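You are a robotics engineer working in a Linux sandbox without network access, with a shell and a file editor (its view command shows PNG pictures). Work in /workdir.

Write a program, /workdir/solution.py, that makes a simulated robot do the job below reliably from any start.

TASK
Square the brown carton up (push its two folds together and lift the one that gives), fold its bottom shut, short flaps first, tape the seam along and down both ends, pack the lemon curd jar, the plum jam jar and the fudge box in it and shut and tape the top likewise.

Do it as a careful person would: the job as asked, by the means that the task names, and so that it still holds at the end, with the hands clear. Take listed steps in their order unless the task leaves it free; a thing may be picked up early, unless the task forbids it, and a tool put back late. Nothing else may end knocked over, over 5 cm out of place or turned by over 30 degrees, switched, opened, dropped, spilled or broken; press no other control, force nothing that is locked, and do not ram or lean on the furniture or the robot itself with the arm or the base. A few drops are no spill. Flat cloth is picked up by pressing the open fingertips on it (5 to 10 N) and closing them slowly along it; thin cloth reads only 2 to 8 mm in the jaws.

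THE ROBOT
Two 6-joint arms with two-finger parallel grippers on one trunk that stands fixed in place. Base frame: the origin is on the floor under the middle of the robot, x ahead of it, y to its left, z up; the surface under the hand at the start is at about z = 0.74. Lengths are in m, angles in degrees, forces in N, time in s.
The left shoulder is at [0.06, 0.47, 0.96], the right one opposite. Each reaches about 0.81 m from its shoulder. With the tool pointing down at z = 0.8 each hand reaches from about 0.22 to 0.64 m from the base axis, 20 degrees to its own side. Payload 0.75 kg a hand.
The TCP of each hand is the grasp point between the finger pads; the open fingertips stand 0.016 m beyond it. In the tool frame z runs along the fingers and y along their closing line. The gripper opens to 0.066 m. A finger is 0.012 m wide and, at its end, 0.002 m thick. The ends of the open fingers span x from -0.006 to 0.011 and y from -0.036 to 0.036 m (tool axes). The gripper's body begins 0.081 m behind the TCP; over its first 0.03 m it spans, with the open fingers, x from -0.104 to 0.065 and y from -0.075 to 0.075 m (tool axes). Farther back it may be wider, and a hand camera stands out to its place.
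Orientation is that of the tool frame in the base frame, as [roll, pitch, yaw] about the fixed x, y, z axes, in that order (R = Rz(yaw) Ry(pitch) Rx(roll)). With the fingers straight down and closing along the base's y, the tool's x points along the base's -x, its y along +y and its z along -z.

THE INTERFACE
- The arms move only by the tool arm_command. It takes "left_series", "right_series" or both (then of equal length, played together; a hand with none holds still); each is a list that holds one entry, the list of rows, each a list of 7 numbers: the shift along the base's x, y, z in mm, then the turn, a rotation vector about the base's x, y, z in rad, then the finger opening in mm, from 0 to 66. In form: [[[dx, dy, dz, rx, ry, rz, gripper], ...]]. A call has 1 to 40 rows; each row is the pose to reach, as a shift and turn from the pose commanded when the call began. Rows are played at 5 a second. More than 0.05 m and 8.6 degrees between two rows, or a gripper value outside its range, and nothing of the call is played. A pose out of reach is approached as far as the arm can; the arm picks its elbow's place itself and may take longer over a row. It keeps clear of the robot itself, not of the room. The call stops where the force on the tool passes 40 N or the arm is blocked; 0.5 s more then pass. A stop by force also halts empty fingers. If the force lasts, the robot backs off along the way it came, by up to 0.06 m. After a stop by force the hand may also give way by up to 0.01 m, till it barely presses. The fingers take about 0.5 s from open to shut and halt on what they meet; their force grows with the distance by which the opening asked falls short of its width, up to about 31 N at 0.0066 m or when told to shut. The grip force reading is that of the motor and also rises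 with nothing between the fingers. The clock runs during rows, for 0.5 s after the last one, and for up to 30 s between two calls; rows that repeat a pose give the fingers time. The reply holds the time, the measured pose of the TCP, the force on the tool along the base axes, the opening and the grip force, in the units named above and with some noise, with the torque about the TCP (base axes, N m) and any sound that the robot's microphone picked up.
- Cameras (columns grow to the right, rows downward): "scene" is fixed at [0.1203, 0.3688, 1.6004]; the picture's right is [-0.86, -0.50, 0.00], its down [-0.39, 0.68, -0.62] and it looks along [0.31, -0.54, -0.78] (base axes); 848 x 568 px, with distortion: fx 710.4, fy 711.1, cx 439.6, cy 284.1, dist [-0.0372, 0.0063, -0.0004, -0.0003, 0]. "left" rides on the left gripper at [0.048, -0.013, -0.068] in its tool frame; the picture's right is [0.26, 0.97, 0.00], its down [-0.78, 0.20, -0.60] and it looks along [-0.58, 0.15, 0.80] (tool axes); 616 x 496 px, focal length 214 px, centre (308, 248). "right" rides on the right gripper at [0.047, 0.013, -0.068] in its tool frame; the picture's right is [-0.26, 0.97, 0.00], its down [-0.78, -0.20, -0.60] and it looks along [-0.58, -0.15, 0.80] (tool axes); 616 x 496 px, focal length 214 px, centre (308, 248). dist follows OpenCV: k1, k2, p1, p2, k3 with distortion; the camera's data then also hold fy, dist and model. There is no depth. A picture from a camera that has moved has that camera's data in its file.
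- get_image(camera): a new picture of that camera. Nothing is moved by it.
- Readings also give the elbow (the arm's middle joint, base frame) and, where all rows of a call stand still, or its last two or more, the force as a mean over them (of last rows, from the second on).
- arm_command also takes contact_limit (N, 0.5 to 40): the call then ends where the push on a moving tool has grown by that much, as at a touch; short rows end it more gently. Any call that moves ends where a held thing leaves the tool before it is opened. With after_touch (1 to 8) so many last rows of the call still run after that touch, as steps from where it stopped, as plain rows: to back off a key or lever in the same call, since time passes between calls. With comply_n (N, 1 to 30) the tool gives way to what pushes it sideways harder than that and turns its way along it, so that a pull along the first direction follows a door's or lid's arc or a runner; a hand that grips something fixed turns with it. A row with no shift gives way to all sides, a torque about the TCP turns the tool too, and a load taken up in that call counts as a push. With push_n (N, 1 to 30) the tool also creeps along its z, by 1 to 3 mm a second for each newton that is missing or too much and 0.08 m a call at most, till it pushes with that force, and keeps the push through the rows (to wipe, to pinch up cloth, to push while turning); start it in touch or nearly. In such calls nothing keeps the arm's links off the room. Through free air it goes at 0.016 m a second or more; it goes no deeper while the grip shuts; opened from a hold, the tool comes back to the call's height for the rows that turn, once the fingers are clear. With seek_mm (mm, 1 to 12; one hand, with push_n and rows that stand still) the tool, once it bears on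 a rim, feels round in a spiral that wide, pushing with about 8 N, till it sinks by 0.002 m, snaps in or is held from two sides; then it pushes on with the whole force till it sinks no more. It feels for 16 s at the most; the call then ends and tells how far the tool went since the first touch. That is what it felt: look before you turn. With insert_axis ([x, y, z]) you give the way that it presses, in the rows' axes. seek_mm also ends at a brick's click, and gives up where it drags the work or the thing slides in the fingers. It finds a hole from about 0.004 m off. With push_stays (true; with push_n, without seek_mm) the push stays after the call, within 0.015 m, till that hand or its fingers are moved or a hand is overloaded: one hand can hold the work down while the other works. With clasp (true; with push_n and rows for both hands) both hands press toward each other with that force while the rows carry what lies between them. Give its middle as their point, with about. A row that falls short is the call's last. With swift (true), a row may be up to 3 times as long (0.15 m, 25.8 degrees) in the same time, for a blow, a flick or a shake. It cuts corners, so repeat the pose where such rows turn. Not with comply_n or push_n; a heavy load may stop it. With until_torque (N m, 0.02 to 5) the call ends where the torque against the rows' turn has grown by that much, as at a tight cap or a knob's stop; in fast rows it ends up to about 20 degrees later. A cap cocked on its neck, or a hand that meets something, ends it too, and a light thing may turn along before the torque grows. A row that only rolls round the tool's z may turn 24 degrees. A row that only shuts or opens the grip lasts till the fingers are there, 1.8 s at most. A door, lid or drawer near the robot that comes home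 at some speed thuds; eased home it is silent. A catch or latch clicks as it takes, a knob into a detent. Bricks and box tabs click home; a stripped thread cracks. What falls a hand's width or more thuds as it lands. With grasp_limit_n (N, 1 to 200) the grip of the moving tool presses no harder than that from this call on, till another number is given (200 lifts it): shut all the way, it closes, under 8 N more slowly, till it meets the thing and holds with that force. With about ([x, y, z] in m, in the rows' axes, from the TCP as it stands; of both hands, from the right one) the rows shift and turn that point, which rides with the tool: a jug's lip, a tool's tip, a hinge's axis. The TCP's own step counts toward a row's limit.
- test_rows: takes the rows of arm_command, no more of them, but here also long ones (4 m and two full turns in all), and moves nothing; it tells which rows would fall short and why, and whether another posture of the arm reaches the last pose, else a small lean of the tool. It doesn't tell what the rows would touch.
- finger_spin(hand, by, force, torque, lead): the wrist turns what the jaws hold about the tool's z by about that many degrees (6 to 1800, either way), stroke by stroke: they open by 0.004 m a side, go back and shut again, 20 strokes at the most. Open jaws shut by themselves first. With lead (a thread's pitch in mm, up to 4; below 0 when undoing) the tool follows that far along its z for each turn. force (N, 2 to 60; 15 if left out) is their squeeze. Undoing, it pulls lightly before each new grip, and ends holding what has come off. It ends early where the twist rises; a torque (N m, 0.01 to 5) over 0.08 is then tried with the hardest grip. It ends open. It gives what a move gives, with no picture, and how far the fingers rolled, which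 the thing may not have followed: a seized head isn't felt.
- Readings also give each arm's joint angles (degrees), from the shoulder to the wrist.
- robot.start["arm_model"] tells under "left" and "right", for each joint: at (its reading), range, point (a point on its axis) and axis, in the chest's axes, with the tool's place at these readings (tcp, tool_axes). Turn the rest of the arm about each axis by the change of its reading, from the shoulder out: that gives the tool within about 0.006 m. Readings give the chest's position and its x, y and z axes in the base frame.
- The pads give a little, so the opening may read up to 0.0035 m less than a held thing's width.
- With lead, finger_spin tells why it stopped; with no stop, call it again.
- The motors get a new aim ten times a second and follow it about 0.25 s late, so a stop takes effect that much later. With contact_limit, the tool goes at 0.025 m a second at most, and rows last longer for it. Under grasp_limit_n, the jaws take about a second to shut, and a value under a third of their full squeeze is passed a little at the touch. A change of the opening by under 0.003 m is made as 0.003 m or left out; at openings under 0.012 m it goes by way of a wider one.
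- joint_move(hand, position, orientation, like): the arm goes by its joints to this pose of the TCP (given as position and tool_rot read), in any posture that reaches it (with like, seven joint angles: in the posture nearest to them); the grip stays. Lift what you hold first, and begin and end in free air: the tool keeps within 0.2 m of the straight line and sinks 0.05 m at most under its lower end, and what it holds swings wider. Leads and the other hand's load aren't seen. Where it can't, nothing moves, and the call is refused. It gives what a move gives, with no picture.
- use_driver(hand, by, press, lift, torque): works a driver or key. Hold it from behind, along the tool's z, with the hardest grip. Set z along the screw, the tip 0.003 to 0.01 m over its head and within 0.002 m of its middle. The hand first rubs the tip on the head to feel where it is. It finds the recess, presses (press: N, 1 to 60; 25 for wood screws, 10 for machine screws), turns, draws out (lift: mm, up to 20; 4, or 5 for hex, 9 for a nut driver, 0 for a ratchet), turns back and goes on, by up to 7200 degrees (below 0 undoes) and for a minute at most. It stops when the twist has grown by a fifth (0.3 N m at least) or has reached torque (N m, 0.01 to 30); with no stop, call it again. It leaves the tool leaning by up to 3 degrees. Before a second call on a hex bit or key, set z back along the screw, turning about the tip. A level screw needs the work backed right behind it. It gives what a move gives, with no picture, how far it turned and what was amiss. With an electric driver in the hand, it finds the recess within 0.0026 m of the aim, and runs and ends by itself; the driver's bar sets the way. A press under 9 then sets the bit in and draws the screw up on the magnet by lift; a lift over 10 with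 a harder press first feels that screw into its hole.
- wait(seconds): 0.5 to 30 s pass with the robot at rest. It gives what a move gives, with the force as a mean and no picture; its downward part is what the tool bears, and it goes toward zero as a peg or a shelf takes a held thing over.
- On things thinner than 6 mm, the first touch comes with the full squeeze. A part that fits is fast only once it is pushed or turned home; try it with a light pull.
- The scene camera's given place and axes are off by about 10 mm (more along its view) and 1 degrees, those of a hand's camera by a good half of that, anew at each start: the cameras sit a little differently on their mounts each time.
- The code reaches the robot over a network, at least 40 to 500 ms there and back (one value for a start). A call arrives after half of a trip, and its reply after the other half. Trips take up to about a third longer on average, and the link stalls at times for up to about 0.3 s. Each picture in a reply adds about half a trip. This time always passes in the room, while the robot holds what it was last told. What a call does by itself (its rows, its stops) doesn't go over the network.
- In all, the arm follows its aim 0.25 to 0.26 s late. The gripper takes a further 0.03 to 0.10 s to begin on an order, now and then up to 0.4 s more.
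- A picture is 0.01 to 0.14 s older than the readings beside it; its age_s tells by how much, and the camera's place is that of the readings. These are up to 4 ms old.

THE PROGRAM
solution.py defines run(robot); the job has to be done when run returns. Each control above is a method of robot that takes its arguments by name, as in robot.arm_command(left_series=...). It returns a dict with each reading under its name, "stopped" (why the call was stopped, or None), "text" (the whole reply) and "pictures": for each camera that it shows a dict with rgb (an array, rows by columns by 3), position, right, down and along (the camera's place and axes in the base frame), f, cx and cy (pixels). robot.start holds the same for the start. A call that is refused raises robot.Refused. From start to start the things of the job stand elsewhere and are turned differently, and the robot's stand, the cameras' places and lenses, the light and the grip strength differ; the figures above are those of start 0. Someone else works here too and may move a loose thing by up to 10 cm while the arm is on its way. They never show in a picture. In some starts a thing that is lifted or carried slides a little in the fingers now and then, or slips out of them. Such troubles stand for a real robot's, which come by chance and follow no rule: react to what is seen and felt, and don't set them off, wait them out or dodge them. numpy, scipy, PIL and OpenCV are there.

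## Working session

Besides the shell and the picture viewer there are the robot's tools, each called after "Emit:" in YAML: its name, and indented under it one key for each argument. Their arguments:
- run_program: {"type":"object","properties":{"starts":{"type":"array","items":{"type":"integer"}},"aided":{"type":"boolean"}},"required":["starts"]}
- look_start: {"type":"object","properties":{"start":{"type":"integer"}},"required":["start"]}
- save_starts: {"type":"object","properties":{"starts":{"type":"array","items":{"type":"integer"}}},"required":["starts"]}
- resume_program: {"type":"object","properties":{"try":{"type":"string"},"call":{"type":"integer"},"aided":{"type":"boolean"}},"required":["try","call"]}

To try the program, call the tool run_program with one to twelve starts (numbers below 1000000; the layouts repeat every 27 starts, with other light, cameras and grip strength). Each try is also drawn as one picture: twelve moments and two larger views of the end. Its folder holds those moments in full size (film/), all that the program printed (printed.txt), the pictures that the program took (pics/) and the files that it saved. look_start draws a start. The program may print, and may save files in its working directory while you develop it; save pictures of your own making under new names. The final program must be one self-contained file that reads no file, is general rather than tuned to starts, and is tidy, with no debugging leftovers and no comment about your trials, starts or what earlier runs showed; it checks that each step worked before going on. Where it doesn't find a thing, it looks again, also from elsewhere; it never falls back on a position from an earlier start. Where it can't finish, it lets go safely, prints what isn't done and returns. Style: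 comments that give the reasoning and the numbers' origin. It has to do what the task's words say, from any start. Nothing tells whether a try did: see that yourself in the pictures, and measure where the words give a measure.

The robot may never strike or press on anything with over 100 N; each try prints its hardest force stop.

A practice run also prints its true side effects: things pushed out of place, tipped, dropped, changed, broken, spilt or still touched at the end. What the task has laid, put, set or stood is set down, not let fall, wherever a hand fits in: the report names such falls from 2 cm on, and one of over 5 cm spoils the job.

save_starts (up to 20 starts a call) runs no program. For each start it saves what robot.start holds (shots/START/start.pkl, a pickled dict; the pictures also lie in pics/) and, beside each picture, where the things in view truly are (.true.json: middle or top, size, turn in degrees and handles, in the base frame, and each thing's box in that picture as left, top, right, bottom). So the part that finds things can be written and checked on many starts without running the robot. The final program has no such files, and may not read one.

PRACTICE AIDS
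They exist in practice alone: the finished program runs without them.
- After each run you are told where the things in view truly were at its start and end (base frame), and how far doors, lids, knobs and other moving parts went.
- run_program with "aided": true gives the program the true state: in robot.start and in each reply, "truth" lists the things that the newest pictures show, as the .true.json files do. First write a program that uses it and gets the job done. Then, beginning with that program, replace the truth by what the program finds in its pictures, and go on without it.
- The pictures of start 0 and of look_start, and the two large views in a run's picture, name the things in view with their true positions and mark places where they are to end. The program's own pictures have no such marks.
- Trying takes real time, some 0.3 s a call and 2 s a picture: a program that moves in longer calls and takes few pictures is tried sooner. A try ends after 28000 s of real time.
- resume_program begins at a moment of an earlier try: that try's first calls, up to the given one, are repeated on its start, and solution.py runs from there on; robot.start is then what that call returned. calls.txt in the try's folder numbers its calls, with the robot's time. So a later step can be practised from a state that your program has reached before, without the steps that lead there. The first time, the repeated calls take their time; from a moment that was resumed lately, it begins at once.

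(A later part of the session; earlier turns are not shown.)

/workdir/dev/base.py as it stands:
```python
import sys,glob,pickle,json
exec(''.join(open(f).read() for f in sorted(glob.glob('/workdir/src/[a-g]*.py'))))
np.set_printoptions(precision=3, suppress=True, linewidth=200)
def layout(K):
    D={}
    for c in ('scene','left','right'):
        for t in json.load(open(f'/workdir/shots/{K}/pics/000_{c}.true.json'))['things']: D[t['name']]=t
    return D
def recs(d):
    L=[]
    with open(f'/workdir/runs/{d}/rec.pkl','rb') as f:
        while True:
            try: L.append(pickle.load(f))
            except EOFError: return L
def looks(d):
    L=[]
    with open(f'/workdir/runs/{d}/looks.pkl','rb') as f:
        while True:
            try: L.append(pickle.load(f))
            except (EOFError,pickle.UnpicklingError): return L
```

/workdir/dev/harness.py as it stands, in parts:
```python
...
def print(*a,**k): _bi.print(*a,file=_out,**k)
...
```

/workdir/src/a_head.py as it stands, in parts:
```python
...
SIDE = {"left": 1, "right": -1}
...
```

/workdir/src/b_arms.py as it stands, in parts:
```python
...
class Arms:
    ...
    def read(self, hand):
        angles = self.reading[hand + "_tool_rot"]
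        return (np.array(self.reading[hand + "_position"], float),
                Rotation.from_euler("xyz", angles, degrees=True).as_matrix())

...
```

View /workdir/v/a.png

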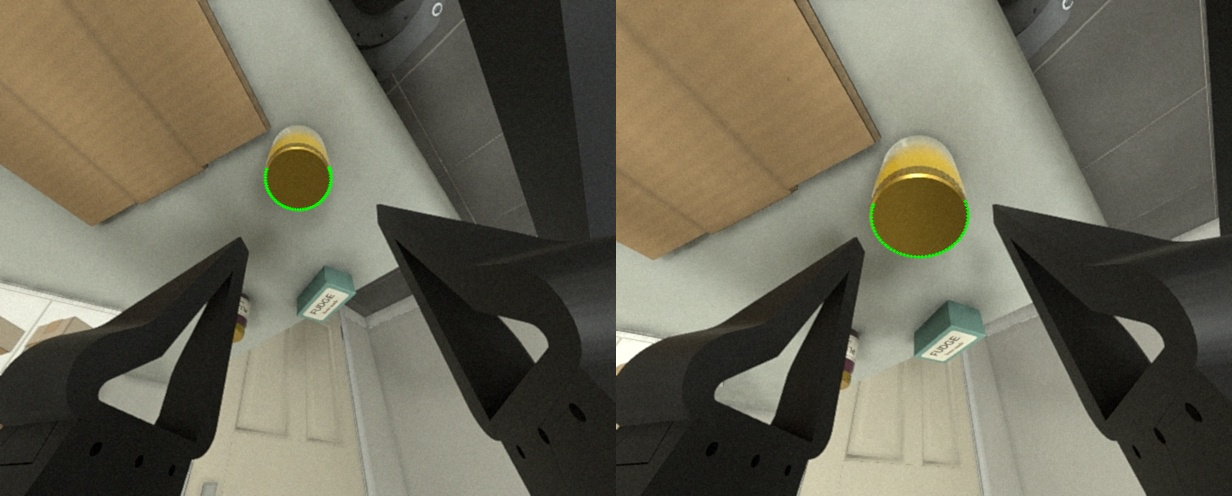

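```bash
cd /workdir && ls runs | sed -n '1,200p' | tr '\n' ' '; echo; grep -l "left the tool" runs/*/out.txt runs/*/printed.txt 2>/dev/null | tr '\n' ' '; python3 - <<'E'
exec(open('/workdir/dev/base.py').read())
import os
for d in sorted(os.listdir('/workdir/runs'))[-14:]:
    if not os.path.exists(f'/workdir/runs/{d}/rec.pkl'): continue
    o=[]
    for n,k,r in recs(d):
        if k.get('grasp_limit_n'):
            for h in SIDE:
                if h+'_series' in k and k[h+'_series'][0][-1][-1]==0: o.append(f"{h[0]}{r[h+'_gripper_width']*1000:.1f}/{r[h+'_finger_force']:.0f}/z{r[h+'_position'][2]*1000:.0f}")
    print(d,*o)
E
```

```text
003_start1 004_start1 005_start1 006_start1 007_start1 008_start1 009_start1 010_start11 011_start24 012_start24 013_start24 014_start24 015_start24 016_start24 017_start11 018_start11 019_start11 020_start11 021_start11 022_start11 023_start11 024_start11 025_start11 026_start11 027_start11 028_start11 029_start11 030_start11 031_start11 032_start11 033_start11 034_start11 035_start11 036_start11 037_start11 038_start11 039_start11 040_start11 041_start11 042_start11 043_start11 044_start11 045_start11 046_start11 047_start11 048_start11 049_start11 050_start11 051_start11 052_start11 053_start11 054_start0 054_start1 054_start10 054_start11 054_start2 054_start3 054_start4 054_start5 054_start6 054_start7 054_start8 054_start9 055_start11 055_start3 055_start4 055_start8 056_start11 057_start11 058_start11 059_start11 060_start11 061_start11 062_start11 063_start11 064_start11 065_start11 066_start11 067_start11 068_start11 069_start0 069_start11 069_start3 069_start4 070_start0 070_start11 070_start4 070_start7 071_start4 072_start0 072_start11 072_start4 072_start8 073_start0 073_start11 073_start4 073_start8 
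runs/029_start11/out.txt runs/030_start11/out.txt runs/031_start11/out.txt runs/032_start11/out.txt runs/033_start11/out.txt runs/034_start11/out.txt runs/035_start11/out.txt runs/036_start11/out.txt runs/037_start11/out.txt runs/038_start11/out.txt runs/039_start11/out.txt runs/040_start11/out.txt runs/041_start11/out.txt runs/042_start11/out.txt runs/043_start11/out.txt runs/044_start11/out.txt runs/045_start11/out.txt runs/046_start11/out.txt runs/047_start11/out.txt runs/048_start11/out.txt runs/049_start11/out.txt runs/050_start11/out.txt runs/051_start11/out.txt runs/052_start11/out.txt runs/053_start11/out.txt runs/065_start11/out.txt runs/073_start0/out.txt runs/065_start11/printed.txt 069_start4 r51.9/23/z787 r51.5/24/z790 l47.6/8/z766 r47.6/9/z760
070_start0 r52.2/31/z793 l51.8/31/z794 r51.8/31/z788 l48.3/8/z765 r48.3/8/z763
070_start11 r51.5/33/z790 l47.7/9/z764 r47.5/9/z762 l51.3/33/z790 r52.1/33/z785 r2.2/32/z939 l2.4/33/z937 r22.0/32/z765 r47.5/9/z764 r51.5/33/z794 r51.9/33/z795 r21.8/33/z763
070_start4 r51.9/24/z787 r51.5/24/z791 l48.0/9/z766 r47.6/9/z762 r2.3/24/z940 l2.3/24/z943 r21.8/24/z765 r48.0/9/z765 r51.9/24/z796 r51.5/24/z795 r21.8/24/z763
070_start7 r52.8/34/z789 r52.8/33/z789 l47.9/9/z766
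071_start4 r51.9/24/z787 r51.5/24/z791 l48.0/9/z766 r47.6/9/z762 r2.3/24/z940 l2.3/24/z943 r21.8/24/z765
072_start0
072_start11
072_start4
072_start8
073_start0 r51.4/32/z784
073_start11 r51.0/33/z792 l47.5/9/z763 r47.3/9/z765 l51.3/33/z790 r51.7/34/z788 r2.2/33/z940 r23.1/13/z765 r21.8/33/z892
073_start4 r51.5/24/z784 r51.1/25/z782 l47.6/9/z765 r47.6/9/z757
073_start8 r52.0/33/z780 r50.2/33/z795 r47.6/9/z764 r2.3/33/z941 r21.8/14/z766 r21.8/33/z897
```

```bash
cd /workdir && grep -v "look good" runs/073_start11/out.txt | cut -c1-210 | head -150
```

```text
[6] look carton flat lrlrlr s0.97 u10 [  0.493  -0.14  -88.405] d[-3 -8] -0.3 ang [1 0 0 0 0] | C[0.494, -0.057, 0.742] y-88 t0 lw=2 
[6] look gun  lrlrlr s0.94 u16 [  0.541  -0.487 -13.228] d[-8  0] -0 tilt 0 z 0.769
[96] slide_flat:1189 r [ 488 -142  887] e[-4 -2 -1] F[-8 -6  0] w66  C[0.494, -0.057, 0.742] y-88 t0 lw=2 
[97] look carton flat r s0.95 u5 [  0.492  -0.137 -88.813] d[-4 -5] -0.7 ang [2 0 0 0 0] | C[0.494, -0.057, 0.742] y-88 t0 lw=2 
[98] slide_flat:1192 r [ 488 -139  786] e[-2 -2  4] F[2 1 2] w66  C[0.494, -0.057, 0.742] y-88 t0 lw=2 
[99] slide_flat:1193 r [ 486 -141  768] e[ 2  2 18] F[-6 -5 19] w65  C[0.495, -0.057, 0.742] y-88 t0 lw=2 
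[100] slide_flat:1196 r [401 -92 768] e[19 -5 17] F[ 9  2 14] w65  C[0.41, -0.007, 0.742] y-85 t0 lw=2 
[101] slide_flat:1199 r [397 -96 894] e[ -4  -5 -15] F[ 0  0 -4] w66  C[0.406, -0.009, 0.742] y-85 t0 lw=2 
[102] look carton flat r s0.96 u2 [  0.407  -0.09  -85.871] d[-5 -6] -0.8 ang [2 0 0 0 0] | C[0.406, -0.009, 0.742] y-85 t0 lw=2 
[103] square_up:1230 l [392 116 854] e[-3  4  0] F[-5  4  2] w0 r [ 421 -297  855] e[-3 -1 -3] F[ 8  0 -3] w11  C[0.406, -0.009, 0.742] y-85 t0 lw=2 
[105] look carton flat lr s0.94 u3 [  0.412  -0.086 -85.041] d[ 0 -2] 0.0 ang [2 0 0 0 0] | C[0.406, -0.009, 0.742] y-85 t0 lw=2 
[106] square_up:1233 l [395 115 779] e[-2 -1  5] F[ 1 -2  3] w0 r [ 427 -294  781] e[-6 -2  3] F[-5 -1  3] w11  C[0.406, -0.009, 0.742] y-85 t0 lw=2 
[107] square_up:1234 l [395 117 771] e[-5  1  3] F[-3  2  3] w0 r [ 433 -292  777] e[-6 -2  3] F[-6 -2  2] w11  C[0.406, -0.009, 0.742] y-85 t0 lw=2 
[108] square_up:1235 l [394 118 754] e[ 0 -1 11] F[-5  4 14] w0 r [ 428 -293  757] e[-1  1  7] F[1 1 5] w10  C[0.406, -0.009, 0.742] y-85 t0 lw=2 
[109] square_up:1242 l [394  90 756] e[0 8 0] F[-6  8  4] w0 r [ 427 -294  757] e[ 5 -4  6] F[9 0 3] w10  C[0.408, -0.021, 0.742] y-85 t0 lw=2 
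[110] square_up:1255 l [395  89 756] e[25 30 -6] F[ 3 14  4] w0 r [ 424 -294  757] e[ 17 -38  -1] F[  4 -17   0] w9  C[0.408, -0.022, 0.742] y-86 t0 lw=2 
[111] square_up:1256 l [393  90 756] e[21 26 -5] F[ 2 11  4] w0 r [ 421 -277  824] e[ 14 -36  -4] F[  0 -15   2] w10  C[0.407, -0.022, 0.742] y-86 t0 lw=29 
[112] square_up:1260 l [392  91 754] e[4 5 3] F[0 4 7] w0 r [ 411 -157  902] e[ 0 -8  4] F[-4 -5  3] w11  C[0.406, -0.022, 0.743] y-86 t1 lw=87 
[113] square_up:1267 l [392  91 754] e[2 4 2] F[-1  3  3] w0 r [ 415 -151  889] e[  8 -12   7] F[-1 -6  7] w39  C[0.412, -0.055, 0.745] y-85 t2 lw=107 
[114] square_up:1268 l [380 239 969] e[-1  0 -5] F[ 5 -2 -3] w0  C[0.405, -0.05, 0.742] y-85 t0 lw=107 
[115] square_up:1271 r [403 -30 858] e[ 5 -3 18] F[ -7 -10  15] w40  C[0.405, -0.001, 0.742] y-86 t0 lw=135 
[116] square_up:1272 r [ 414 -181  978] e[ -4  -1 -10] F[ 0  0 -5] w40  C[0.404, -0.001, 0.742] y-85 t0 lw=79 
[118] look carton lying lr s0.96 u4 [  0.403  -0.019 -84.998] d[-2 -4] 0.4 ang [79  0  0  0  0] | C[0.404, -0.001, 0.742] y-85 t0 lw=79 
[119] quarter_turn:1300 l [ 361  173 1007] e[1 0 5] F[1 1 2] w0 r [ 396 -213 1004] e[0 1 4] F[1 0 3] w56  C[0.404, -0.001, 0.742] y-85 t0 lw=79 
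[120] quarter_turn:1301 l [358 174 872] e[-3  1  3] F[-3  1  4] w0 r [ 392 -214  870] e[-4  0  3] F[-6 -1  3] w56  C[0.404, -0.001, 0.742] y-85 t0 lw=79 
[122] look carton lying lr s0.95 u4 [  0.403  -0.018 -85.747] d[-2 -3] -0.3 ang [79  0  0  0  0] | lw=79 C[0.404, -0.001, 0.742] y-85 t0 
[123] quarter_turn:1303 l [367 108 842] e[-2  3  3] F[-4  4  4] w0 r [ 386 -148  840] e[-3 -4  3] F[-4 -3  5] w56  lw=81 
[124] quarter_turn:1304 l [369 108 842] e[10 14 -1] F[-4 12  5] w0 r [ 387 -146  840] e[ 10 -17   2] F[ -3 -10   3] w56  lw=82 
[125] quarter_turn:1308 l [366 106 869] e[ 8 10 -8] F[ 4  5 -8] w0 r [ 385 -145  867] e[  8 -13  -6] F[ 6 -5 -8] w56  lw=90 
[126] quarter_turn:1315 l [427  49 925] e[15 18 -4] F[-6 12  3] w0 r [ 426 -202  927] e[  8 -12   5] F[ 1 -6  2] w56  lw=91 
[127] quarter_turn:1316 l [429  47 893] e[16 16  4] F[-7 11  8] w0 r [ 425 -205  889] e[  7 -14   7] F[-5 -7  9] w56  lw=91 
[128] quarter_turn:1317 l [429  96 891] e[ -1  -1 -10] F[ 6 -4 -6] w0 r [ 430 -257  893] e[ 0  0 -5] F[ 6  0 -6] w56  lw=91 
[132] look carton bottom up lr s0.97 u1 [  0.403  -0.081 -91.439] d[-3 -5] 0.2 ang [91  0  0  0  0] | lw=91 
[133] crease:1407 l [402  11 915] e[-3 -6  9] F[ 3 -5  9] w66 r [ 398 -175  923] e[-1  4 11] F[2 3 6] w66  lbf=96 rbf=88 lw=88 ftf=2 
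[134] crease:1409 l [404  16 882] e[ 0 -2  8] F[ 0 -2  6] w60 r [ 399 -179  890] e[ 1  0 10] F[3 2 6] w60  lbf=133 lw=88 rbf=128 fbf=-2 ftf=1 
[135] crease:1411 l [399  14 879] e[-4 -6  3] F[ 1 -3  3] w41 r [ 396 -177  888] e[-2  4  6] F[2 3 2] w41  lbf=142 rbf=136 lw=87 fbf=-2 ftf=2 
[136] crease:1411 l [400  19 875] e[-3 -5 -3] F[  6 -10   2] w26 r [ 396 -181  886] e[-1  3  3] F[4 5 4] w26  lbf=157 lw=87 rbf=150 fbf=-2 ftf=2 
[137] crease:1411 l [400  21 875] e[-3 -5 -3] F[  7 -12   4] w18 r [ 396 -184  885] e[-1  3  1] F[5 5 1] w18  lbf=163 lw=87 rbf=161 fbf=-2 ftf=1 
[138] crease:1411 l [400  24 875] e[-3 -4 -4] F[  8 -11   3] w14 r [ 396 -187  884] e[-1  2 -1] F[ 5  5 -2] w15  lbf=170 lw=88 rbf=166 fbf=-1 ftf=2 
[139] crease:1412 l [401  18 886] e[-3 -1  0] F[-6  8  0] w60 r [ 395 -183  888] e[-4 -3 -2] F[ 0 -1 -1] w60  lbf=131 rbf=134 lw=88 fbf=-1 ftf=2 
[140] crease:1413 l [ 412   86 1019] e[  3  -3 -11] F[ 8 -8  1] w66 r [ 398 -252 1020] e[-2 -1 -9] F[ 1  0 -5] w66  lbf=105 rbf=106 lw=87 fbf=-1 ftf=2 
[142] look carton creased lr s0.90 u3 [  0.399  -0.078 -92.894] d[-4 -6] -0.5 ang [88  0 94  1 94] | lbf=105 rbf=106 lw=87 fbf=-1 ftf=2 
[143] turn_to_work_place:1364 l [ 381  148 1045] e[ 1 -2 -5] F[ 7 -4  1] w66 r [ 320  -76 1020] e[-2 -2  0] F[-5 -9 -4] w50  fbf=-1 lbf=105 rbf=106 lw=87 ftf=2 
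[144] look carton creased r s0.90 u1 [  0.4    -0.079 -92.284] d[-2 -6] 0.1 ang [88  0 98  1 94] | C[0.326, -0.066, 0.864] y-92 t90 fbf=-1 lbf=105 rbf=106 lw=87 ftf=2 
[145] turn_to_work_place:1366 r [322 -76 940] e[-2  0  5] F[2 1 3] w50  C[0.326, -0.066, 0.864] y-92 t90 fbf=-1 rbf=106 lbf=105 lw=87 ftf=2 
[146] turn_to_work_place:1367 r [323 -77 940] e[-1 -1  4] F[1 0 5] w2  C[0.324, -0.066, 0.864] y-92 t90 rbf=101 lbf=101 lw=87 ftf=2 
[147] turn_to_work_place:1368 r [ 360 -152  940] e[-5  0  4] F[-6 -4  2] w2  C[0.355, -0.146, 0.864] y-21 t90 rbf=101 lbf=101 lw=87 
[148] turn_to_work_place:1369 r [ 361 -153  938] e[-4 -1  2] F[-4 -4  0] w30  C[0.355, -0.146, 0.864] y-21 t90 rbf=101 lbf=101 lw=87 
[149] turn_to_work_place:1370 r [ 363 -152 1015] e[ -2   0 -11] F[ 0  1 -4] w30  C[0.355, -0.146, 0.864] y-21 t90 rbf=101 lbf=101 lw=87 
[150] shut_bottom:1452 l [ 412   82 1026] e[ 0  2 -1] F[-8  4 -1] w50 r [ 290 -225 1015] e[0 1 2] F[5 2 2] w66  C[0.355, -0.146, 0.864] y-21 t90 lbf=101 rbf=101 lw=87 
[152] look carton creased lr s0.89 u2 [  0.383  -0.079 -20.349] d[-3 -3] 0.7 ang [88  1 94  1 94] | C[0.355, -0.146, 0.864] y-21 t90 lbf=101 rbf=101 lw=87 
[153] shut_bottom:1455 l [386  45 990] e[0 0 3] F[ 0 -1  3] w50 r [ 298 -200  970] e[-1 -1  6] F[2 0 4] w66  C[0.355, -0.146, 0.864] y-21 t90 lbf=101 rbf=101 lw=87 
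[154] shut_bottom:1455 l [356 -34 925] e[ 1 -4 16] F[ 2  0 10] w50 r [ 325 -122  907] e[ 2  1 13] F[1 0 8] w66  C[0.357, -0.142, 0.864] y-20 t90 bbf=90 fbf=87 lbf=95 lw=87 rbf=92 ftf=-5 btf=6 
[155] take_over_seam:1445 l [342 -58 923] e[ 3 -9 36] F[-2  0 20] w65  C[0.358, -0.145, 0.864] y-20 t90 lbf=95 fbf=90 bbf=90 lw=88 rbf=92 ftf=-3 btf=4 
[156] take_over_seam:1447 r [ 287 -225 1015] e[-1  2  2] F[4 3 1] w66  C[0.356, -0.149, 0.864] y-20 t90 lbf=95 bbf=90 fbf=90 lw=88 rbf=92 btf=1 
[158] look carton taped lr s0.92 u4 [  0.385  -0.081 -19.925] d[ 0 -3] 0.0 ang [88 91 93 90 94] | C[0.356, -0.149, 0.864] y-20 t90 lbf=95 bbf=90 fbf=90 lw=88 rbf=92 btf=1 
[159] fetch_gun:1543 r [ 483 -492  915] e[-5  1  0] F[-8  1 -1] w56  C[0.356, -0.149, 0.864] y-20 t90 lbf=95 bbf=90 fbf=90 lw=88 rbf=92 btf=1 
[160] look gun  r s0.96 u1 [  0.549  -0.494 -13.003] d[ 0 -7] -0 tilt 0 z 0.769
[161] fetch_gun:1545 r [ 496 -499  811] e[-1  1  6] F[2 0 4] w56  C[0.356, -0.149, 0.864] y-20 t90 lbf=95 bbf=90 fbf=90 lw=88 rbf=92 btf=1 
[162] look gun  r s0.90 u0 [  0.549  -0.493 -12.619] d[ 0 -6] 0 tilt 0 z 0.769
[163] fetch_gun:1547 r [ 496 -500  800] e[-1  0  6] F[2 0 3] w56  C[0.356, -0.149, 0.864] y-20 t90 lbf=95 bbf=90 fbf=90 lw=88 rbf=92 btf=1 
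[164] fetch_gun:1548 r [ 495 -499  765] e[-2  1  6] F[2 0 3] w56  C[0.356, -0.149, 0.864] y-20 t90 lbf=95 bbf=90 fbf=90 lw=88 rbf=92 btf=1 
[165] fetch_gun:1551 r [ 495 -499  764] e[-3  1  5] F[-1  0  4] w23  C[0.356, -0.149, 0.864] y-20 t90 lbf=95 bbf=90 fbf=90 lw=88 rbf=92 btf=1 
[166] fetch_gun:1555 r [ 485 -498  793] e[-12   1 -12] F[ 1  0 -8] w22  C[0.356, -0.149, 0.864] y-20 t90 lbf=95 bbf=90 fbf=90 lw=88 rbf=92 btf=1 
[167] fetch_gun:1556 r [ 487 -498  890] e[ -9   1 -15] F[ 0  0 -9] w22  C[0.356, -0.149, 0.864] y-20 t90 lbf=95 bbf=90 fbf=90 lw=88 rbf=92 btf=1 
[168] fetch_gun:1557 r [ 487 -498  891] e[ -9   1 -14] F[ 3  0 -9] w22  C[0.356, -0.149, 0.864] y-20 t90 lbf=95 bbf=90 fbf=90 lw=88 rbf=92 btf=1 
[169] fetch_gun:1558 r [ 494 -499 1031] e[ -3   0 -15] F[ 1  0 -8] w22  C[0.356, -0.149, 0.864] y-20 t90 lbf=95 bbf=90 fbf=90 lw=88 rbf=92 btf=1 
[170] look gun_in_hand  r s0.75 u0 [ -1   0   0  -4 -64  -5] 
[171] tape:1675 l [345 -59 924] e[ 5 -8 37] F[-3  4 20] w65  C[0.356, -0.149, 0.864] y-20 t90 lbf=95 bbf=90 fbf=90 lw=88 rbf=92 btf=1 
[172] look carton taped l s0.91 u2 [  0.385  -0.082 -20.734] d[ 0 -4] -0.8 ang [88 90 94 90 94] | C[0.356, -0.149, 0.864] y-20 t90 lbf=95 bbf=90 fbf=90 lw=88 rbf=92 btf=1 
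[173] tape:1679 r [ 495 -488 1166] e[  5   0 -10] F[ 9 -1  1] w22  C[0.356, -0.149, 0.864] y-20 t90 lbf=95 bbf=90 fbf=90 lw=88 rbf=92 btf=1 
[174] tape:1680 r [ 402 -203 1167] e[ 3  2 -9] F[ 3  1 -4] w22  C[0.356, -0.149, 0.864] y-20 t90 lbf=95 bbf=90 fbf=90 lw=88 rbf=92 btf=1 
[175] look gun_in_hand  r s0.86 u0 [ 0  0  0 -2 12  0] 
[176] tape:1682 r [ 423  -87 1170] e[  0   1 -10] F[ -6  -6 -10] w22  C[0.356, -0.149, 0.864] y-20 t90 lbf=95 bbf=90 fbf=90 lw=88 rbf=92 btf=1 
[177] [40, 42, 10, 0, 0] est [42  3 51] true [38  9 56] lean 10 box [-1  4] M 0.22 q6 62
[178] [40, 42, 10, 0, 0] est [40  0 36] true [38  7 40] lean 10 box [-1  4] M 0.16 q6 60
[179] [40, 42, 10, 0, 0] est [39 -1 36] true [36  6 40] lean 9 box [-1  4] M 0.06 q6 60
[180] [40, 42, 10, 0, 0] est [39 -1 44] true [35  6 48] lean 9 box [-1  4] M 0.10 q6 61
[181] look roller  l s0.69 u1 [-3  9  6  0  0  0] 
[182] [40, 30, 10, 0, 0] est [40  2 28] true [44  3 26] lean 9 box [-1  4] M 0.19 q6 58
[183] look roller  l s0.77 u0 [ 1 -1  0  0  0  0] 
[184] [137, 30, 10, 0, 0] est [136  -2  38] true [139  -5  37] lean 10 box [-1  4] M 0.01 q6 66
[185] [131, -52, 10, 0, 0] est [133   0 -59] true [136  -1 -61] lean 9 box [-1  4] M 0.23 q6 49
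[186] [131, -52, 10, 0, 0] est [131   0 -59] true [135  -1 -61] lean 9 box [-1  4] M 0.06 q6 49
[187] [131, -52, 10, 0, 0] est [128  -4 -57] true [132  -5 -59] lean 9 box [-1  4] M 0.07 q6 50
[188] [131, -52, 10, 0, 0] est [131   1 -46] true [134   0 -48] lean 9 box [-1  4] M 0.04 q6 51
[189] [119, -52, 10, -4, 0] est [109   1 -49] true [119   1 -51] lean 8 box [-1  4] M -1.01 q6 52 rip
[190] [119, -40, 10, -4, 0] est [104  -3 -47] true [120  -4 -50] lean 9 box [-1  4] M -0.97 q6 54
[191] [119, -20, 10, -2, 0] est [105   2 -23] true [120   0 -26] lean 10 box [-1  4] M -0.15 q6 57
[192] [119, 0, 10, -2, 0] est [106   3   5] true [118   2   2] lean 9 box [-1  4] M -0.05 q6 61
[193] [119, 14, 10, -2, 0] est [100   2  17] true [108   2  14] lean 7 box [-1  4] M 0.09 q6 63
[194] [103, 12, 13, 0, 2] est [110  -5   6] true [115  -7   4] lean 14 box [-1  4] M 0.08 q6 56
[195] [93, 12, 15, 0, 4] est [110  -9   6] true [117 -11   4] lean 18 box [-1  4] M -0.42 q6 53 rip
[196] [70, 12, 20, 0, 4] est [94 -9  8] true [115  -9   5] lean 29 box [-1  4] M -0.87 q6 47
[197] [40, 12, 25, 0, 4] est [37 12 18] true [54 10 11] lean 31 box [-1  4] M -0.40 q6 43 rip
[198] NO strip  l s0.28 u1 [ 0 11] 
Trouble: the tape did not take
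Traceback (most recent call last):
  File "solution.py", line 1909, in run
    try: _run(REC)
         ~~~~^^^^^
  File "solution.py", line 1752, in run
    Job(robot).work()
    ~~~~~~~~~~~~~~~^^
  File "solution.py", line 1740, in work
    self.step()
    ~~~~~~~~~^^
  File "solution.py", line 1720, in step
    {"flat": self.open_carton, "lying": self.former.stand_bottom_up, "bottom up": self.taper.crease_bottom,
    ~~~~~~~~~~~~~~~~~~~~~~~~~~~~~~~~~~~~~~~~~~~~~~~~~~~~~~~~~~~~~~~~~~~~~~~~~~~~~~~~~~~~~~~~~~~~~~~~~~~~~~~
  File "solution.py", line 1709, in close_bottom
    self.taper.tape(BOTTOM_UP)
    ~~~~~~~~~~~~~~~^^^^^^^^^^^
  File "solution.py", line 1684, in tape
    raise Trouble("the tape did not take")
<run_path>.Trouble: the tape did not take

END False 317.2 {'left': array([ 0.181,  0.226,  0.   , -0.805,  0.589,  0.589, -0.26 ]), 'right': array([ 0.229,  0.246,  0.   ,  0.001, -2.614,  0.981,  0.152])}
```

```bash
cd /workdir && grep -A26 "gun_in_hand" runs/073_start8/out.txt | grep -v "tape:" | cut -c1-130 | head -28; for r in 070_start11 070_start4; do echo $r; grep -E "est \[" runs/$r/out.txt | cut -c1-120 | grep -A7 "\[119, 0, 10" ; done; python3 - <<'E'
import cv2,numpy as np,glob
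a=[cv2.imread(sorted(glob.glob(f'/workdir/runs/073_start{k}/fit/*{t}*.jpg'))[-1]) for k in (11,8) for t in ('roller','strip')]
cv2.imwrite('/workdir/v/a.png',np.vstack([np.hstack(a[:2]),np.hstack(a[2:])]))
E
```

```text
[177] look gun_in_hand  r s0.85 u1 [ -6   0  -1  -4 -96  -3] 
[179] look carton taped l s0.87 u1 [  0.404  -0.085 -20.425] d[-3  1] 0.1 ang [89 90 94 90 94] | C[0.378, -0.157, 0.864] y-20 t90 
[182] look gun_in_hand  r s0.86 u0 [ 0  0 -1 -4 -5  6] 
[184] [40, 42, 10, 0, 0] est [45  5 49] true [45  9 53] lean 10 box [2 0] M 0.23 q6 66
[185] [40, 42, 10, 0, 0] est [43  2 33] true [45  5 37] lean 10 box [2 0] M 0.20 q6 64
[186] [40, 42, 10, 0, 0] est [39  0 34] true [39  3 38] lean 10 box [2 0] M 0.05 q6 65
[187] [40, 42, 10, 0, 0] est [38  0 44] true [39  4 48] lean 10 box [2 0] M 0.06 q6 66
[188] look roller  l s0.78 u0 [1 3 5 0 0 0] 
[189] [40, 30, 10, 0, 0] est [39  0 31] true [41 -2 30] lean 10 box [2 0] M 0.21 q6 63
[190] look roller  l s0.73 u0 [0 0 0 0 0 0] 
[191] [137, 30, 10, 0, 0] est [138  -1  42] true [139   0  42] lean 11 box [2 0] M -0.03 q6 72
[192] [131, -52, 10, 0, 0] est [132  -3 -60] true [135  -2 -61] lean 10 box [2 0] M 0.23 q6 53
[193] [131, -52, 10, 0, 0] est [129  -3 -59] true [131  -3 -60] lean 9 box [2 0] M 0.05 q6 54
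[194] [131, -52, 10, 0, 0] est [132   1 -46] true [134   2 -47] lean 10 box [2 0] M 0.05 q6 55
[195] [131, -52, 10, 0, 0] est [134   3 -45] true [134   2 -46] lean 10 box [2 0] M 0.25 q6 55
[196] [119, -52, 10, -4, 0] est [112   1 -58] true [120   2 -59] lean 8 box [2 0] M -0.91 q6 55
[197] [119, -40, 10, -4, 0] est [110  -4 -50] true [122  -5 -52] lean 9 box [2 0] M -0.95 q6 57
[198] [119, -20, 10, -2, 0] est [110   3 -18] true [121   3 -20] lean 10 box [2 0] M -0.15 q6 61 rip
[199] [119, 0, 10, -2, 0] est [109   2   3] true [116   2   1] lean 9 box [2 0] M -0.11 q6 65
[200] [119, 14, 10, -2, 0] est [106   4  24] true [113   5  22] lean 9 box [2 0] M 0.08 q6 68
[201] [103, 12, 13, 0, 2] est [111  -6   4] true [117  -6   3] lean 14 box [2 0] M 0.18 q6 60
[202] [93, 12, 15, 0, 4] est [111  -9   4] true [117  -7   3] lean 18 box [2 0] M -0.31 q6 56 rip
[203] [70, 12, 20, 0, 4] est [98 -9 10] true [113  -9   6] lean 27 box [2 0] M -0.88 q6 50
[204] [40, 12, 25, 0, 4] est [37 14 16] true [52 14 11] lean 30 box [2 0] M -0.31 q6 46 rip
[205] NO strip  l s0.32 u2 [-1 14] 
Trouble: the tape did not take
Traceback (most recent call last):
  File "solution.py", line 1909, in run
070_start11
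[222] [119, 0, 10, -2, 0] est [108.   3.   4.] true [119.   3.   2.] lean 13 box [ 0. -1.] M -0.14 LF 17 q6 65
[223] [119, 16, 10, -2, 0] est [102.   4.  19.] true [103.   6.  16.] lean 10 box [ 0. -1.] M -0.02 LF 17 q6 67
[224] [99, 18, 15, 0, 0] est [99. -1. 14.] true [101.   1.  13.] lean 18 box [ 1. -1.] M 0.25 LF 18 q6 58
[225] [97, 12, 15, 0, 4] est [98. -2. 12.] true [100.  -1.  12.] lean 18 box [ 1. -0.] M -0.28 LF 18 q6 57 rip
[226] [70, 12, 20, 0, 4] est [71. -3. 10.] true [73.  1. 12.] lean 23 box [ 1. -0.] M -0.04 LF 19 q6 52 rip
[227] [40, 12, 25, 0, 4] est [37.  1.  8.] true [43.  5. 13.] lean 28 box [ 1. -0.] M -0.02 LF 18 q6 48 rip
[231] tape est [36.  5.  8.] true [41.  4. 12.] lean 27 box [0. 0.] M -0.08 LF 22 q6 48
[232] [10, 12, 32, 0, 4] est [5. 0. 5.] true [11.  1. 12.] lean 34 box [0. 0.] M 0.06 LF 23 q6 46
--
[427] [119, 0, 10, -2, 0] est [116.   0.  -4.] true [120.  14.  -7.] lean 11 box [3. 4.] M -0.13 LF 17 q6 19
[428] [119, 16, 10, -2, 0] est [106.   3.  16.] true [110.  17.  12.] lean 9 box [3. 4.] M 0.25 LF 17 q6 21
[429] [99, 18, 15, 0, 0] est [100.   5.  27.] true [105.  21.  26.] lean 20 box [3. 4.] M 0.32 LF 17 q6 10
[430] [99, 18, 15, 0, 0] est [98.  0. 20.] true [103.  18.  19.] lean 19 box [3. 4.] M 0.26 LF 17 q6 10
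[431] [97, 12, 15, 0, 4] est [96. -1. 15.] true [99. 16. 14.] lean 19 box [3. 4.] M -0.00 LF 17 q6 9
[432] [70, 12, 20, 0, 4] est [75.  1. 14.] true [81. 17. 14.] lean 24 box [3. 4.] M -0.02 LF 17 q6 1
070_start4
[210] [119, 0, 10, -2, 0] est [109.   2.   0.] true [119.   0.  -0.] lean 11 box [2. 2.] M -0.09 LF 18 q6 60
[211] [119, 16, 10, -2, 0] est [104.   3.  19.] true [104.   3.  18.] lean 8 box [2. 2.] M 0.08 LF 18 q6 63
[212] [99, 18, 15, 0, 0] est [99. -3. 21.] true [101.  -3.  21.] lean 17 box [2. 2.] M 0.32 LF 19 q6 54
[213] [97, 12, 15, 0, 4] est [98. -3. 11.] true [98. -4. 11.] lean 16 box [2. 2.] M 0.13 LF 18 q6 52 rip
[214] [70, 12, 20, 0, 4] est [72. -2. 11.] true [72. -1. 12.] lean 22 box [2. 2.] M -0.05 LF 19 q6 46 rip
[215] [40, 12, 25, 0, 4] est [38. -0. 10.] true [36.  1. 12.] lean 26 box [2. 2.] M -0.07 LF 19 q6 43 rip
[219] tape est [38.  1. 10.] true [36.  1. 12.] lean 26 box [2. 2.] M -0.06 LF 21 q6 43
[220] [10, 12, 32, 0, 4] est [ 6.  2. 10.] true [ 2.  2. 12.] lean 32 box [2. 2.] M -0.13 LF 21 q6 42 rip
--
[413] [119, 0, 10, -2, 0] est [112.  -1.  -5.] true [121.  -0.  -6.] lean 11 box [1. 2.] M -0.13 LF 19 q6 37
[414] [119, 16, 10, -2, 0] est [105.   3.  15.] true [109.   3.  14.] lean 9 box [1. 2.] M 0.05 LF 18 q6 40
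[415] [99, 18, 15, 0, 0] est [97.  3. 26.] true [96.  3. 26.] lean 17 box [1. 2.] M 0.26 LF 20 q6 36
[416] [99, 18, 15, 0, 0] est [98.  0. 20.] true [99.  1. 20.] lean 17 box [1. 2.] M 0.22 LF 19 q6 35
[417] [97, 12, 15, 0, 4] est [97. -2. 14.] true [97. -1. 14.] lean 17 box [1. 2.] M 0.22 LF 19 q6 34 snap rip
[418] [70, 12, 20, 0, 4] est [72.  1. 14.] true [71.  2. 14.] lean 22 box [1. 2.] M -0.08 LF 19 q6 32 rip
[419] [40, 12, 25, 0, 4] est [37. -1. 15.] true [32.  1. 13.] lean 26 box [1. 2.] M 0.03 LF 20 q6 35 rip
[423] tape est [37.  1. 15.] true [30.  0. 13.] lean 25 box [1. 2.] M 0.03 LF 23 q6 36
```

View /workdir/v/a.png

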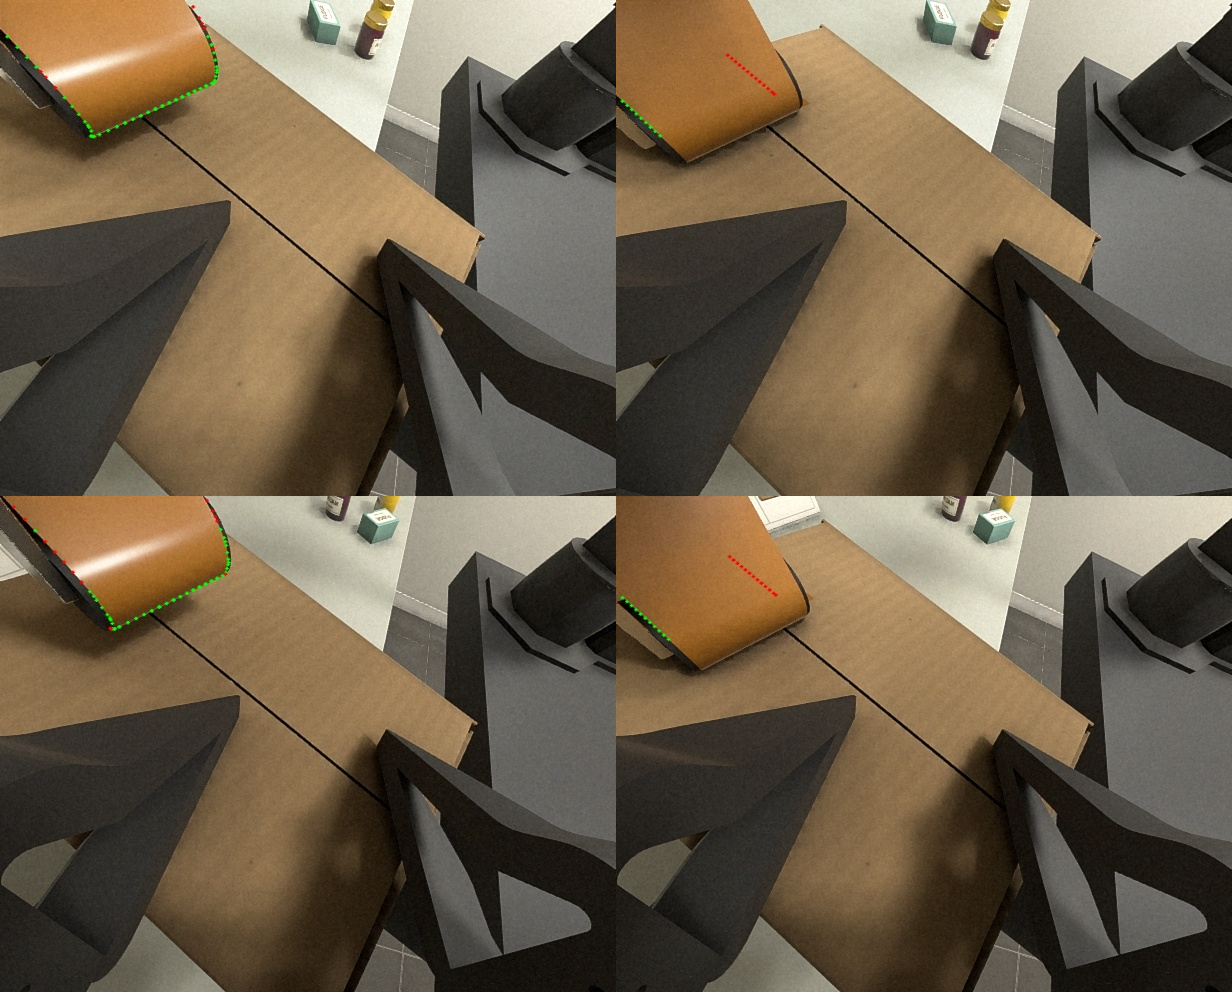

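```bash
cd /workdir; grep -n -A32 "def slide_flat" dev/old_job.py | cut -c1-150; grep -h "slide_flat" runs/070_start4/out.txt runs/069_start3/out.txt runs/070_start0/out.txt | cut -c1-150 | head -30; grep -v "look good" runs/073_start8/out.txt | cut -c1-200 | grep -E "slide|square|quarter|look|Trou" | head -50
```

```text
189:    def slide_flat(self):
190-        """Slides the flat carton under the right fingertips' pads, which grip it better than
191-        the table does, to where it is squared: lying across, with both folds in reach, the left
192-        one on the table and the right one 0.14 m from the gun's roll, which the hand needs."""
193-        arms, eyes = self.arms, self.eyes
194-        place = np.array([0.40, max(-0.035, eyes.gun.centre[1] + 0.475), 0])
195-        for _ in range(4):
196-            flat = eyes.carton
197-            turn = wrap(-90 - flat.yaw)
198-            if np.linalg.norm(level(flat.centre) - place) < 0.02 and abs(turn) < 8:
199-                return
200-            self.make_way("right")
201-            # The middle of the whole flat blank lies half a short wall right of its lower wall's.
202-            start = level(flat.centre + WIDTH / 2 * flat.u, TABLE + 0.011)
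203-            goal = level(place - WIDTH / 2 * Y, start[2])
204-            R = max((slanted(heading(yaw), 90 - GRIPPING, True) for yaw in range(0, 360, 15)), key=lambda R: self.arms.comfort(
205-                "right", (start, R), (start + 0.14 * Z, R), (goal + 0.14 * Z, about(Z, turn) @ R)))
206-            arms.swing(right=(*touching("right", start + 0.12 * Z, R, PAD), 66))
207-            arms.go(0.12, right=touching("right", start + 0.015 * Z, R, PAD))
208-            arms.go(0.05, right=touching("right", start, R, PAD, -7 * Z))
209-            # It leaves the gun's side before it turns much.
210-            drag = 3 * unit(goal - start)
211-            arms.go(0.08, 20, right=[touching("right", start + f * (goal - start), about(Z, f * f * turn) @ R,
212-                                              PAD, f * drag - 7 * Z) for f in (0.25, 0.5, 0.75, 1)])
213-            p, R = arms.pose("right")
214-            arms.go(0.1, right=[(p, R), (p + 0.14 * Z, R)])
215-            flat.move_to(place, -90)
216-            eyes.flat("right")
217-        raise Trouble("the flat carton does not come to where it can be squared")
218-
219-    def square_up(self, opening=11):
220-        """Pushes the two folds together, lifts the right one and takes it well past square,
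221-        since card springs back to about two thirds of the angle that it was folded to.
[86] slide_flat:580 r [ 404 -210  886] e[-3 -3  2] F[-6 -5 -1] w66  lw=2 
[87] slide_flat:580 r [ 391 -186  889] e[-3 -4  2] F[-6 -4  0] w66  lw=2 
[88] slide_flat:581 r [ 393 -183  788] e[-1  0  6] F[0 0 3] w66  lw=2 
[89] slide_flat:582 r [ 389 -187  768] e[ 1  1 12] F[-3 -3 17] w65  lw=2 
[90] slide_flat:585 r [403 -76 768] e[ 14 -10  14] F[ -3 -10  16] w65  lw=2 
[91] slide_flat:588 r [401 -79 893] e[ -3  -3 -15] F[ 1  0 -4] w66  lw=2 
[94] slide_flat:580 r [401 -88 877] e[ -3  -2 -10] F[ 5  5 -2] w66  lw=2 
[95] slide_flat:581 r [403 -86 787] e[-1  0  5] F[1 0 2] w66  lw=2 
[96] slide_flat:582 r [401 -90 767] e[ 2  3 16] F[-5 -4 18] w65  lw=2 
[97] slide_flat:585 r [401 -77 767] e[ 16 -10  14] F[ 0 -7 14] w66  lw=2 
[98] slide_flat:588 r [398 -80 891] e[ -4  -3 -16] F[ 0  1 -4] w66  lw=2 
[105] slide_flat:580 r [ 364 -209  878] e[-7 -6 -8] F[ 0  0 -4] w66  C[0.396, -0.131, 0.742] y-110 t0 lw=2 
[106] slide_flat:581 r [ 370 -204  788] e[-1 -1  6] F[2 0 4] w66  C[0.396, -0.131, 0.742] y-110 t0 lw=2 
[107] slide_flat:582 r [ 367 -207  767] e[ 1  0 10] F[-3 -2 14] w65  C[0.396, -0.131, 0.742] y-110 t0 lw=2 
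[108] slide_flat:585 r [ 400 -118  766] e[ 5 -9 10] F[ -8 -10  17] w66  C[0.404, -0.036, 0.742] y-91 t0 lw=2 
[109] slide_flat:588 r [ 396 -122  892] e[ -4  -3 -14] F[ 0  0 -5] w66  C[0.403, -0.037, 0.742] y-91 t0 lw=2 
[6] look carton flat lrlrlr s0.97 u10 [  0.396  -0.236 -89.827] 
[6] look gun  lrlrlr s0.92 u24 [ 0.494 -0.551 27.582] d[-7 11] -0 tilt 0 z 0.769
Trouble: the fudge box is not where it was
[53] look carton flat lrlrlr s0.98 u9 [  0.391  -0.229 -89.335] 
[53] look gun  lrlrlr s0.95 u4 [ 0.496 -0.552 28.548] d[-5 10] 1 tilt 0 z 0.769
[72] slide_flat:1189 r [ 384 -234  878] e[-9 -4 -9] F[ 1  0 -4] w66  C[0.401, -0.157, 0.742] y-90 t0 lw=2 
[73] look carton flat r s0.93 u1 [  0.396  -0.232 -89.518] d[-5  0] 0.5 ang [2 0 0 0 0] | C[0.401, -0.157, 0.742] y-90 t0 lw=2 
[74] slide_flat:1192 r [ 394 -233  786] e[-3  0  4] F[1 0 3] w66  C[0.401, -0.157, 0.742] y-90 t0 lw=2 
[75] slide_flat:1193 r [ 393 -235  768] e[ 1  2 11] F[ 0 -1 16] w65  C[0.401, -0.157, 0.742] y-90 t0 lw=2 
[76] slide_flat:1196 r [ 405 -121  768] e[ 13 -12  13] F[ -5 -10  19] w66  C[0.415, -0.045, 0.742] y-91 t0 lw=2 
[77] slide_flat:1199 r [ 401 -126  894] e[ -4  -5 -15] F[-1  0 -5] w66  C[0.414, -0.047, 0.742] y-91 t0 lw=2 
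[78] look carton flat r s0.94 u1 [  0.408  -0.121 -90.284] d[-4  1] 0.5 ang [2 0 0 0 0] | C[0.414, -0.047, 0.742] y-91 t0 lw=2 
[79] square_up:1230 l [406  85 854] e[-6  4  0] F[-6  4  2] w0 r [ 406 -329  855] e[-3 -1 -3] F[ 7  0 -3] w11  C[0.414, -0.047, 0.742] y-91 t0 lw=2 
[81] look carton flat lr s0.94 u3 [  0.408  -0.121 -90.662] d[-4  1] 0.2 ang [2 0 0 0 0] | C[0.414, -0.047, 0.742] y-91 t0 lw=2 
[82] square_up:1233 l [407  84 777] e[-6  3  3] F[-4  4  4] w0 r [ 406 -329  782] e[-2 -1  5] F[ 2 -1  3] w11  C[0.414, -0.047, 0.742] y-91 t0 lw=2 
[83] square_up:1234 l [415  80 774] e[-4  2  3] F[-6  4  2] w0 r [ 403 -329  775] e[-7 -1  3] F[-5 -1  3] w11  C[0.414, -0.047, 0.742] y-91 t0 lw=2 
[84] square_up:1235 l [409  84 755] e[ 0 -1 12] F[-1  2 11] w0 r [ 401 -330  757] e[-4  1  6] F[-6 -3 12] w10  C[0.414, -0.047, 0.742] y-91 t0 lw=2 
[85] square_up:1242 l [404  53 760] e[-1  8  4] F[-6  6  5] w0 r [ 400 -330  757] e[ 4 -3  5] F[7 0 5] w10  C[0.415, -0.059, 0.742] y-91 t0 lw=2 
[86] square_up:1255 l [385  33 763] e[13 13  1] F[4 4 5] w0 r [ 390 -314  759] e[  4 -17   0] F[ 2 -8 -1] w10  C[0.406, -0.044, 0.742] y-92 t0 lw=2 
[87] square_up:1256 l [384  31 769] e[ 8  6 10] F[ 0  6 13] w0 r [ 390 -304  819] e[  2 -22  -9] F[  3 -10  -6] w10  C[0.406, -0.039, 0.76] y-92 t10 lw=2 
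[88] TROUBLE in ['square_up', 'open_carton', 'step'] 1260 stopped in row 13 (right hand): the arm was blocked (hand on something outside); the commanded pose is now the measured one
[88] square_up:1260 l [404  47 777] e[0 0 0] F[0 0 1] w0 r [ 424 -274  883] e[0 0 0] F[3 1 1] w11  C[0.429, -0.021, 0.779] y-89 t21 lw=2 
Trouble: stopped in row 13 (right hand): the arm was blocked (hand on something outside); the commanded pose is now the measured one
[99] look carton flat lrlrlr s0.98 u4 [  0.424  -0.095 -88.183] d[-7  1] 0.5 ang [2 0 0 0 0] | lw=2 
[99] look gun  lrlrlr s0.95 u3 [ 0.497 -0.553 28.665] d[-4  9] 1 tilt 0 z 0.769
[101] slide_flat:1189 r [ 419 -100  882] e[-5 -4 -5] F[-7 -7  0] w66  lw=2 
[102] look carton flat r s0.94 u3 [  0.426  -0.096 -88.273] d[-5  0] 0.4 ang [2 0 0 0 0] | lw=2 
[103] slide_flat:1192 r [423 -97 782] e[-2  0  0] F[2 1 4] w66  lw=2 
[104] slide_flat:1193 r [ 421 -100  768] e[ 2  3 16] F[-3 -4 24] w66  lw=2 
[105] slide_flat:1196 r [ 403 -113  768] e[15  5 18] F[10  8 16] w65  lw=2 
[106] slide_flat:1199 r [ 397 -118  891] e[ -6  -4 -17] F[-1  1 -5] w66  lw=2 
[107] look carton flat r s0.95 u1 [  0.404  -0.111 -89.558] d[-6  0] 0.4 ang [2 0 0 0 0] | lw=2 
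[108] square_up:1230 l [401  89 855] e[-4 -1  1] F[-4  3  1] w0 r [ 405 -318  851] e[-3  1 -6] F[ 8  1 -3] w9  lw=2 
[110] look carton flat lr s0.94 u1 [  0.407  -0.109 -89.25 ] d[-3  2] 0.8 ang [2 0 0 0 0] | C[0.41, -0.036, 0.742] y-90 t0 lw=2 
[111] square_up:1233 l [403  87 778] e[-4 -5  5] F[-2  0  4] w0 r [ 405 -317  779] e[-7 -1  2] F[-5 -2  4] w9  C[0.41, -0.036, 0.742] y-90 t0 lw=2 
[112] square_up:1234 l [409  94 773] e[-2 -3  4] F[-4  2  3] w0 r [ 415 -317  776] e[-5 -1  1] F[-6  0  2] w9  C[0.41, -0.036, 0.742] y-90 t0 lw=2 
[113] square_up:1235 l [406  94 754] e[ 3 -3 11] F[-5  9 14] w0 r [ 410 -317  757] e[1 1 6] F[ 0 -2  8] w9  C[0.41, -0.036, 0.742] y-90 t0 lw=2 
[114] square_up:1242 l [404  66 757] e[4 8 1] F[-5 10  6] w0 r [ 410 -318  757] e[ 5 -3  6] F[ 4 -2  8] w8  C[0.412, -0.049, 0.742] y-90 t0 lw=2 
[115] square_up:1255 l [406  65 757] e[33 31 -5] F[ 3 17  4] w0 r [ 408 -317  757] e[ 15 -34  -2] F[  4 -19   3] w7  C[0.413, -0.05, 0.742] y-91 t0 lw=2 
[116] square_up:1256 l [405  65 756] e[29 27 -3] F[ 1 15  3] w0 r [ 407 -301  823] e[ 11 -33  -6] F[  0 -16   1] w8  C[0.412, -0.05, 0.742] y-91 t0 lw=28 
[117] square_up:1260 l [404  67 754] e[8 5 4] F[1 5 7] w0 r [ 408 -180  903] e[ 4 -7  3] F[-4 -5  6] w10  C[0.412, -0.051, 0.743] y-91 t1 lw=87 
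[118] square_up:1267 l [404  67 754] e[6 4 3] F[0 5 4] w0 r [ 406 -173  887] e[  4 -10   3] F[-3 -6  6] w40  C[0.41, -0.09, 0.746] y-91 t3 lw=111 
[119] square_up:1268 l [401 211 967] e[-1 -4 -7] F[ 1 -1 -5] w0  C[0.404, -0.088, 0.742] y-91 t0 lw=110 
[120] square_up:1271 r [406 -52 859] e[ 6 -2 17] F[ -8 -11  17] w40  C[0.409, -0.028, 0.742] y-91 t0 lw=135 
[121] square_up:1272 r [ 404 -204  975] e[ -4   1 -13] F[ 0  0 -4] w40  C[0.407, -0.03, 0.742] y-89 t0 lw=81 
[123] look carton lying lr s0.94 u2 [  0.403  -0.041 -88.666] d[-4  0] 0.8 ang [81  0  0  0  0] | C[0.407, -0.03, 0.742] y-89 t0 lw=81 
[124] quarter_turn:1300 l [ 374  148 1009] e[ 2 -5  6] F[ 1 -1  3] w0 r [ 383 -235 1001] e[-1  1  1] F[2 0 3] w56  C[0.407, -0.03, 0.742] y-89 t0 lw=81 
[125] quarter_turn:1301 l [369 148 875] e[-4 -5  6] F[-3  2  4] w0 r [ 379 -236  868] e[-5  0  1] F[-4  1  4] w56  C[0.407, -0.03, 0.742] y-89 t0 lw=81 
[127] look carton lying lr s0.96 u2 [  0.402  -0.04  -89.757] d[-5  1] -0.3 ang [82  0  0  0  0] | lw=81 C[0.407, -0.03, 0.742] y-89 t0 
[128] quarter_turn:1303 l [377  84 843] e[1 0 4] F[-5  7  6] w0 r [ 379 -169  837] e[-1 -4  0] F[-5 -6  5] w56  lw=83 
```

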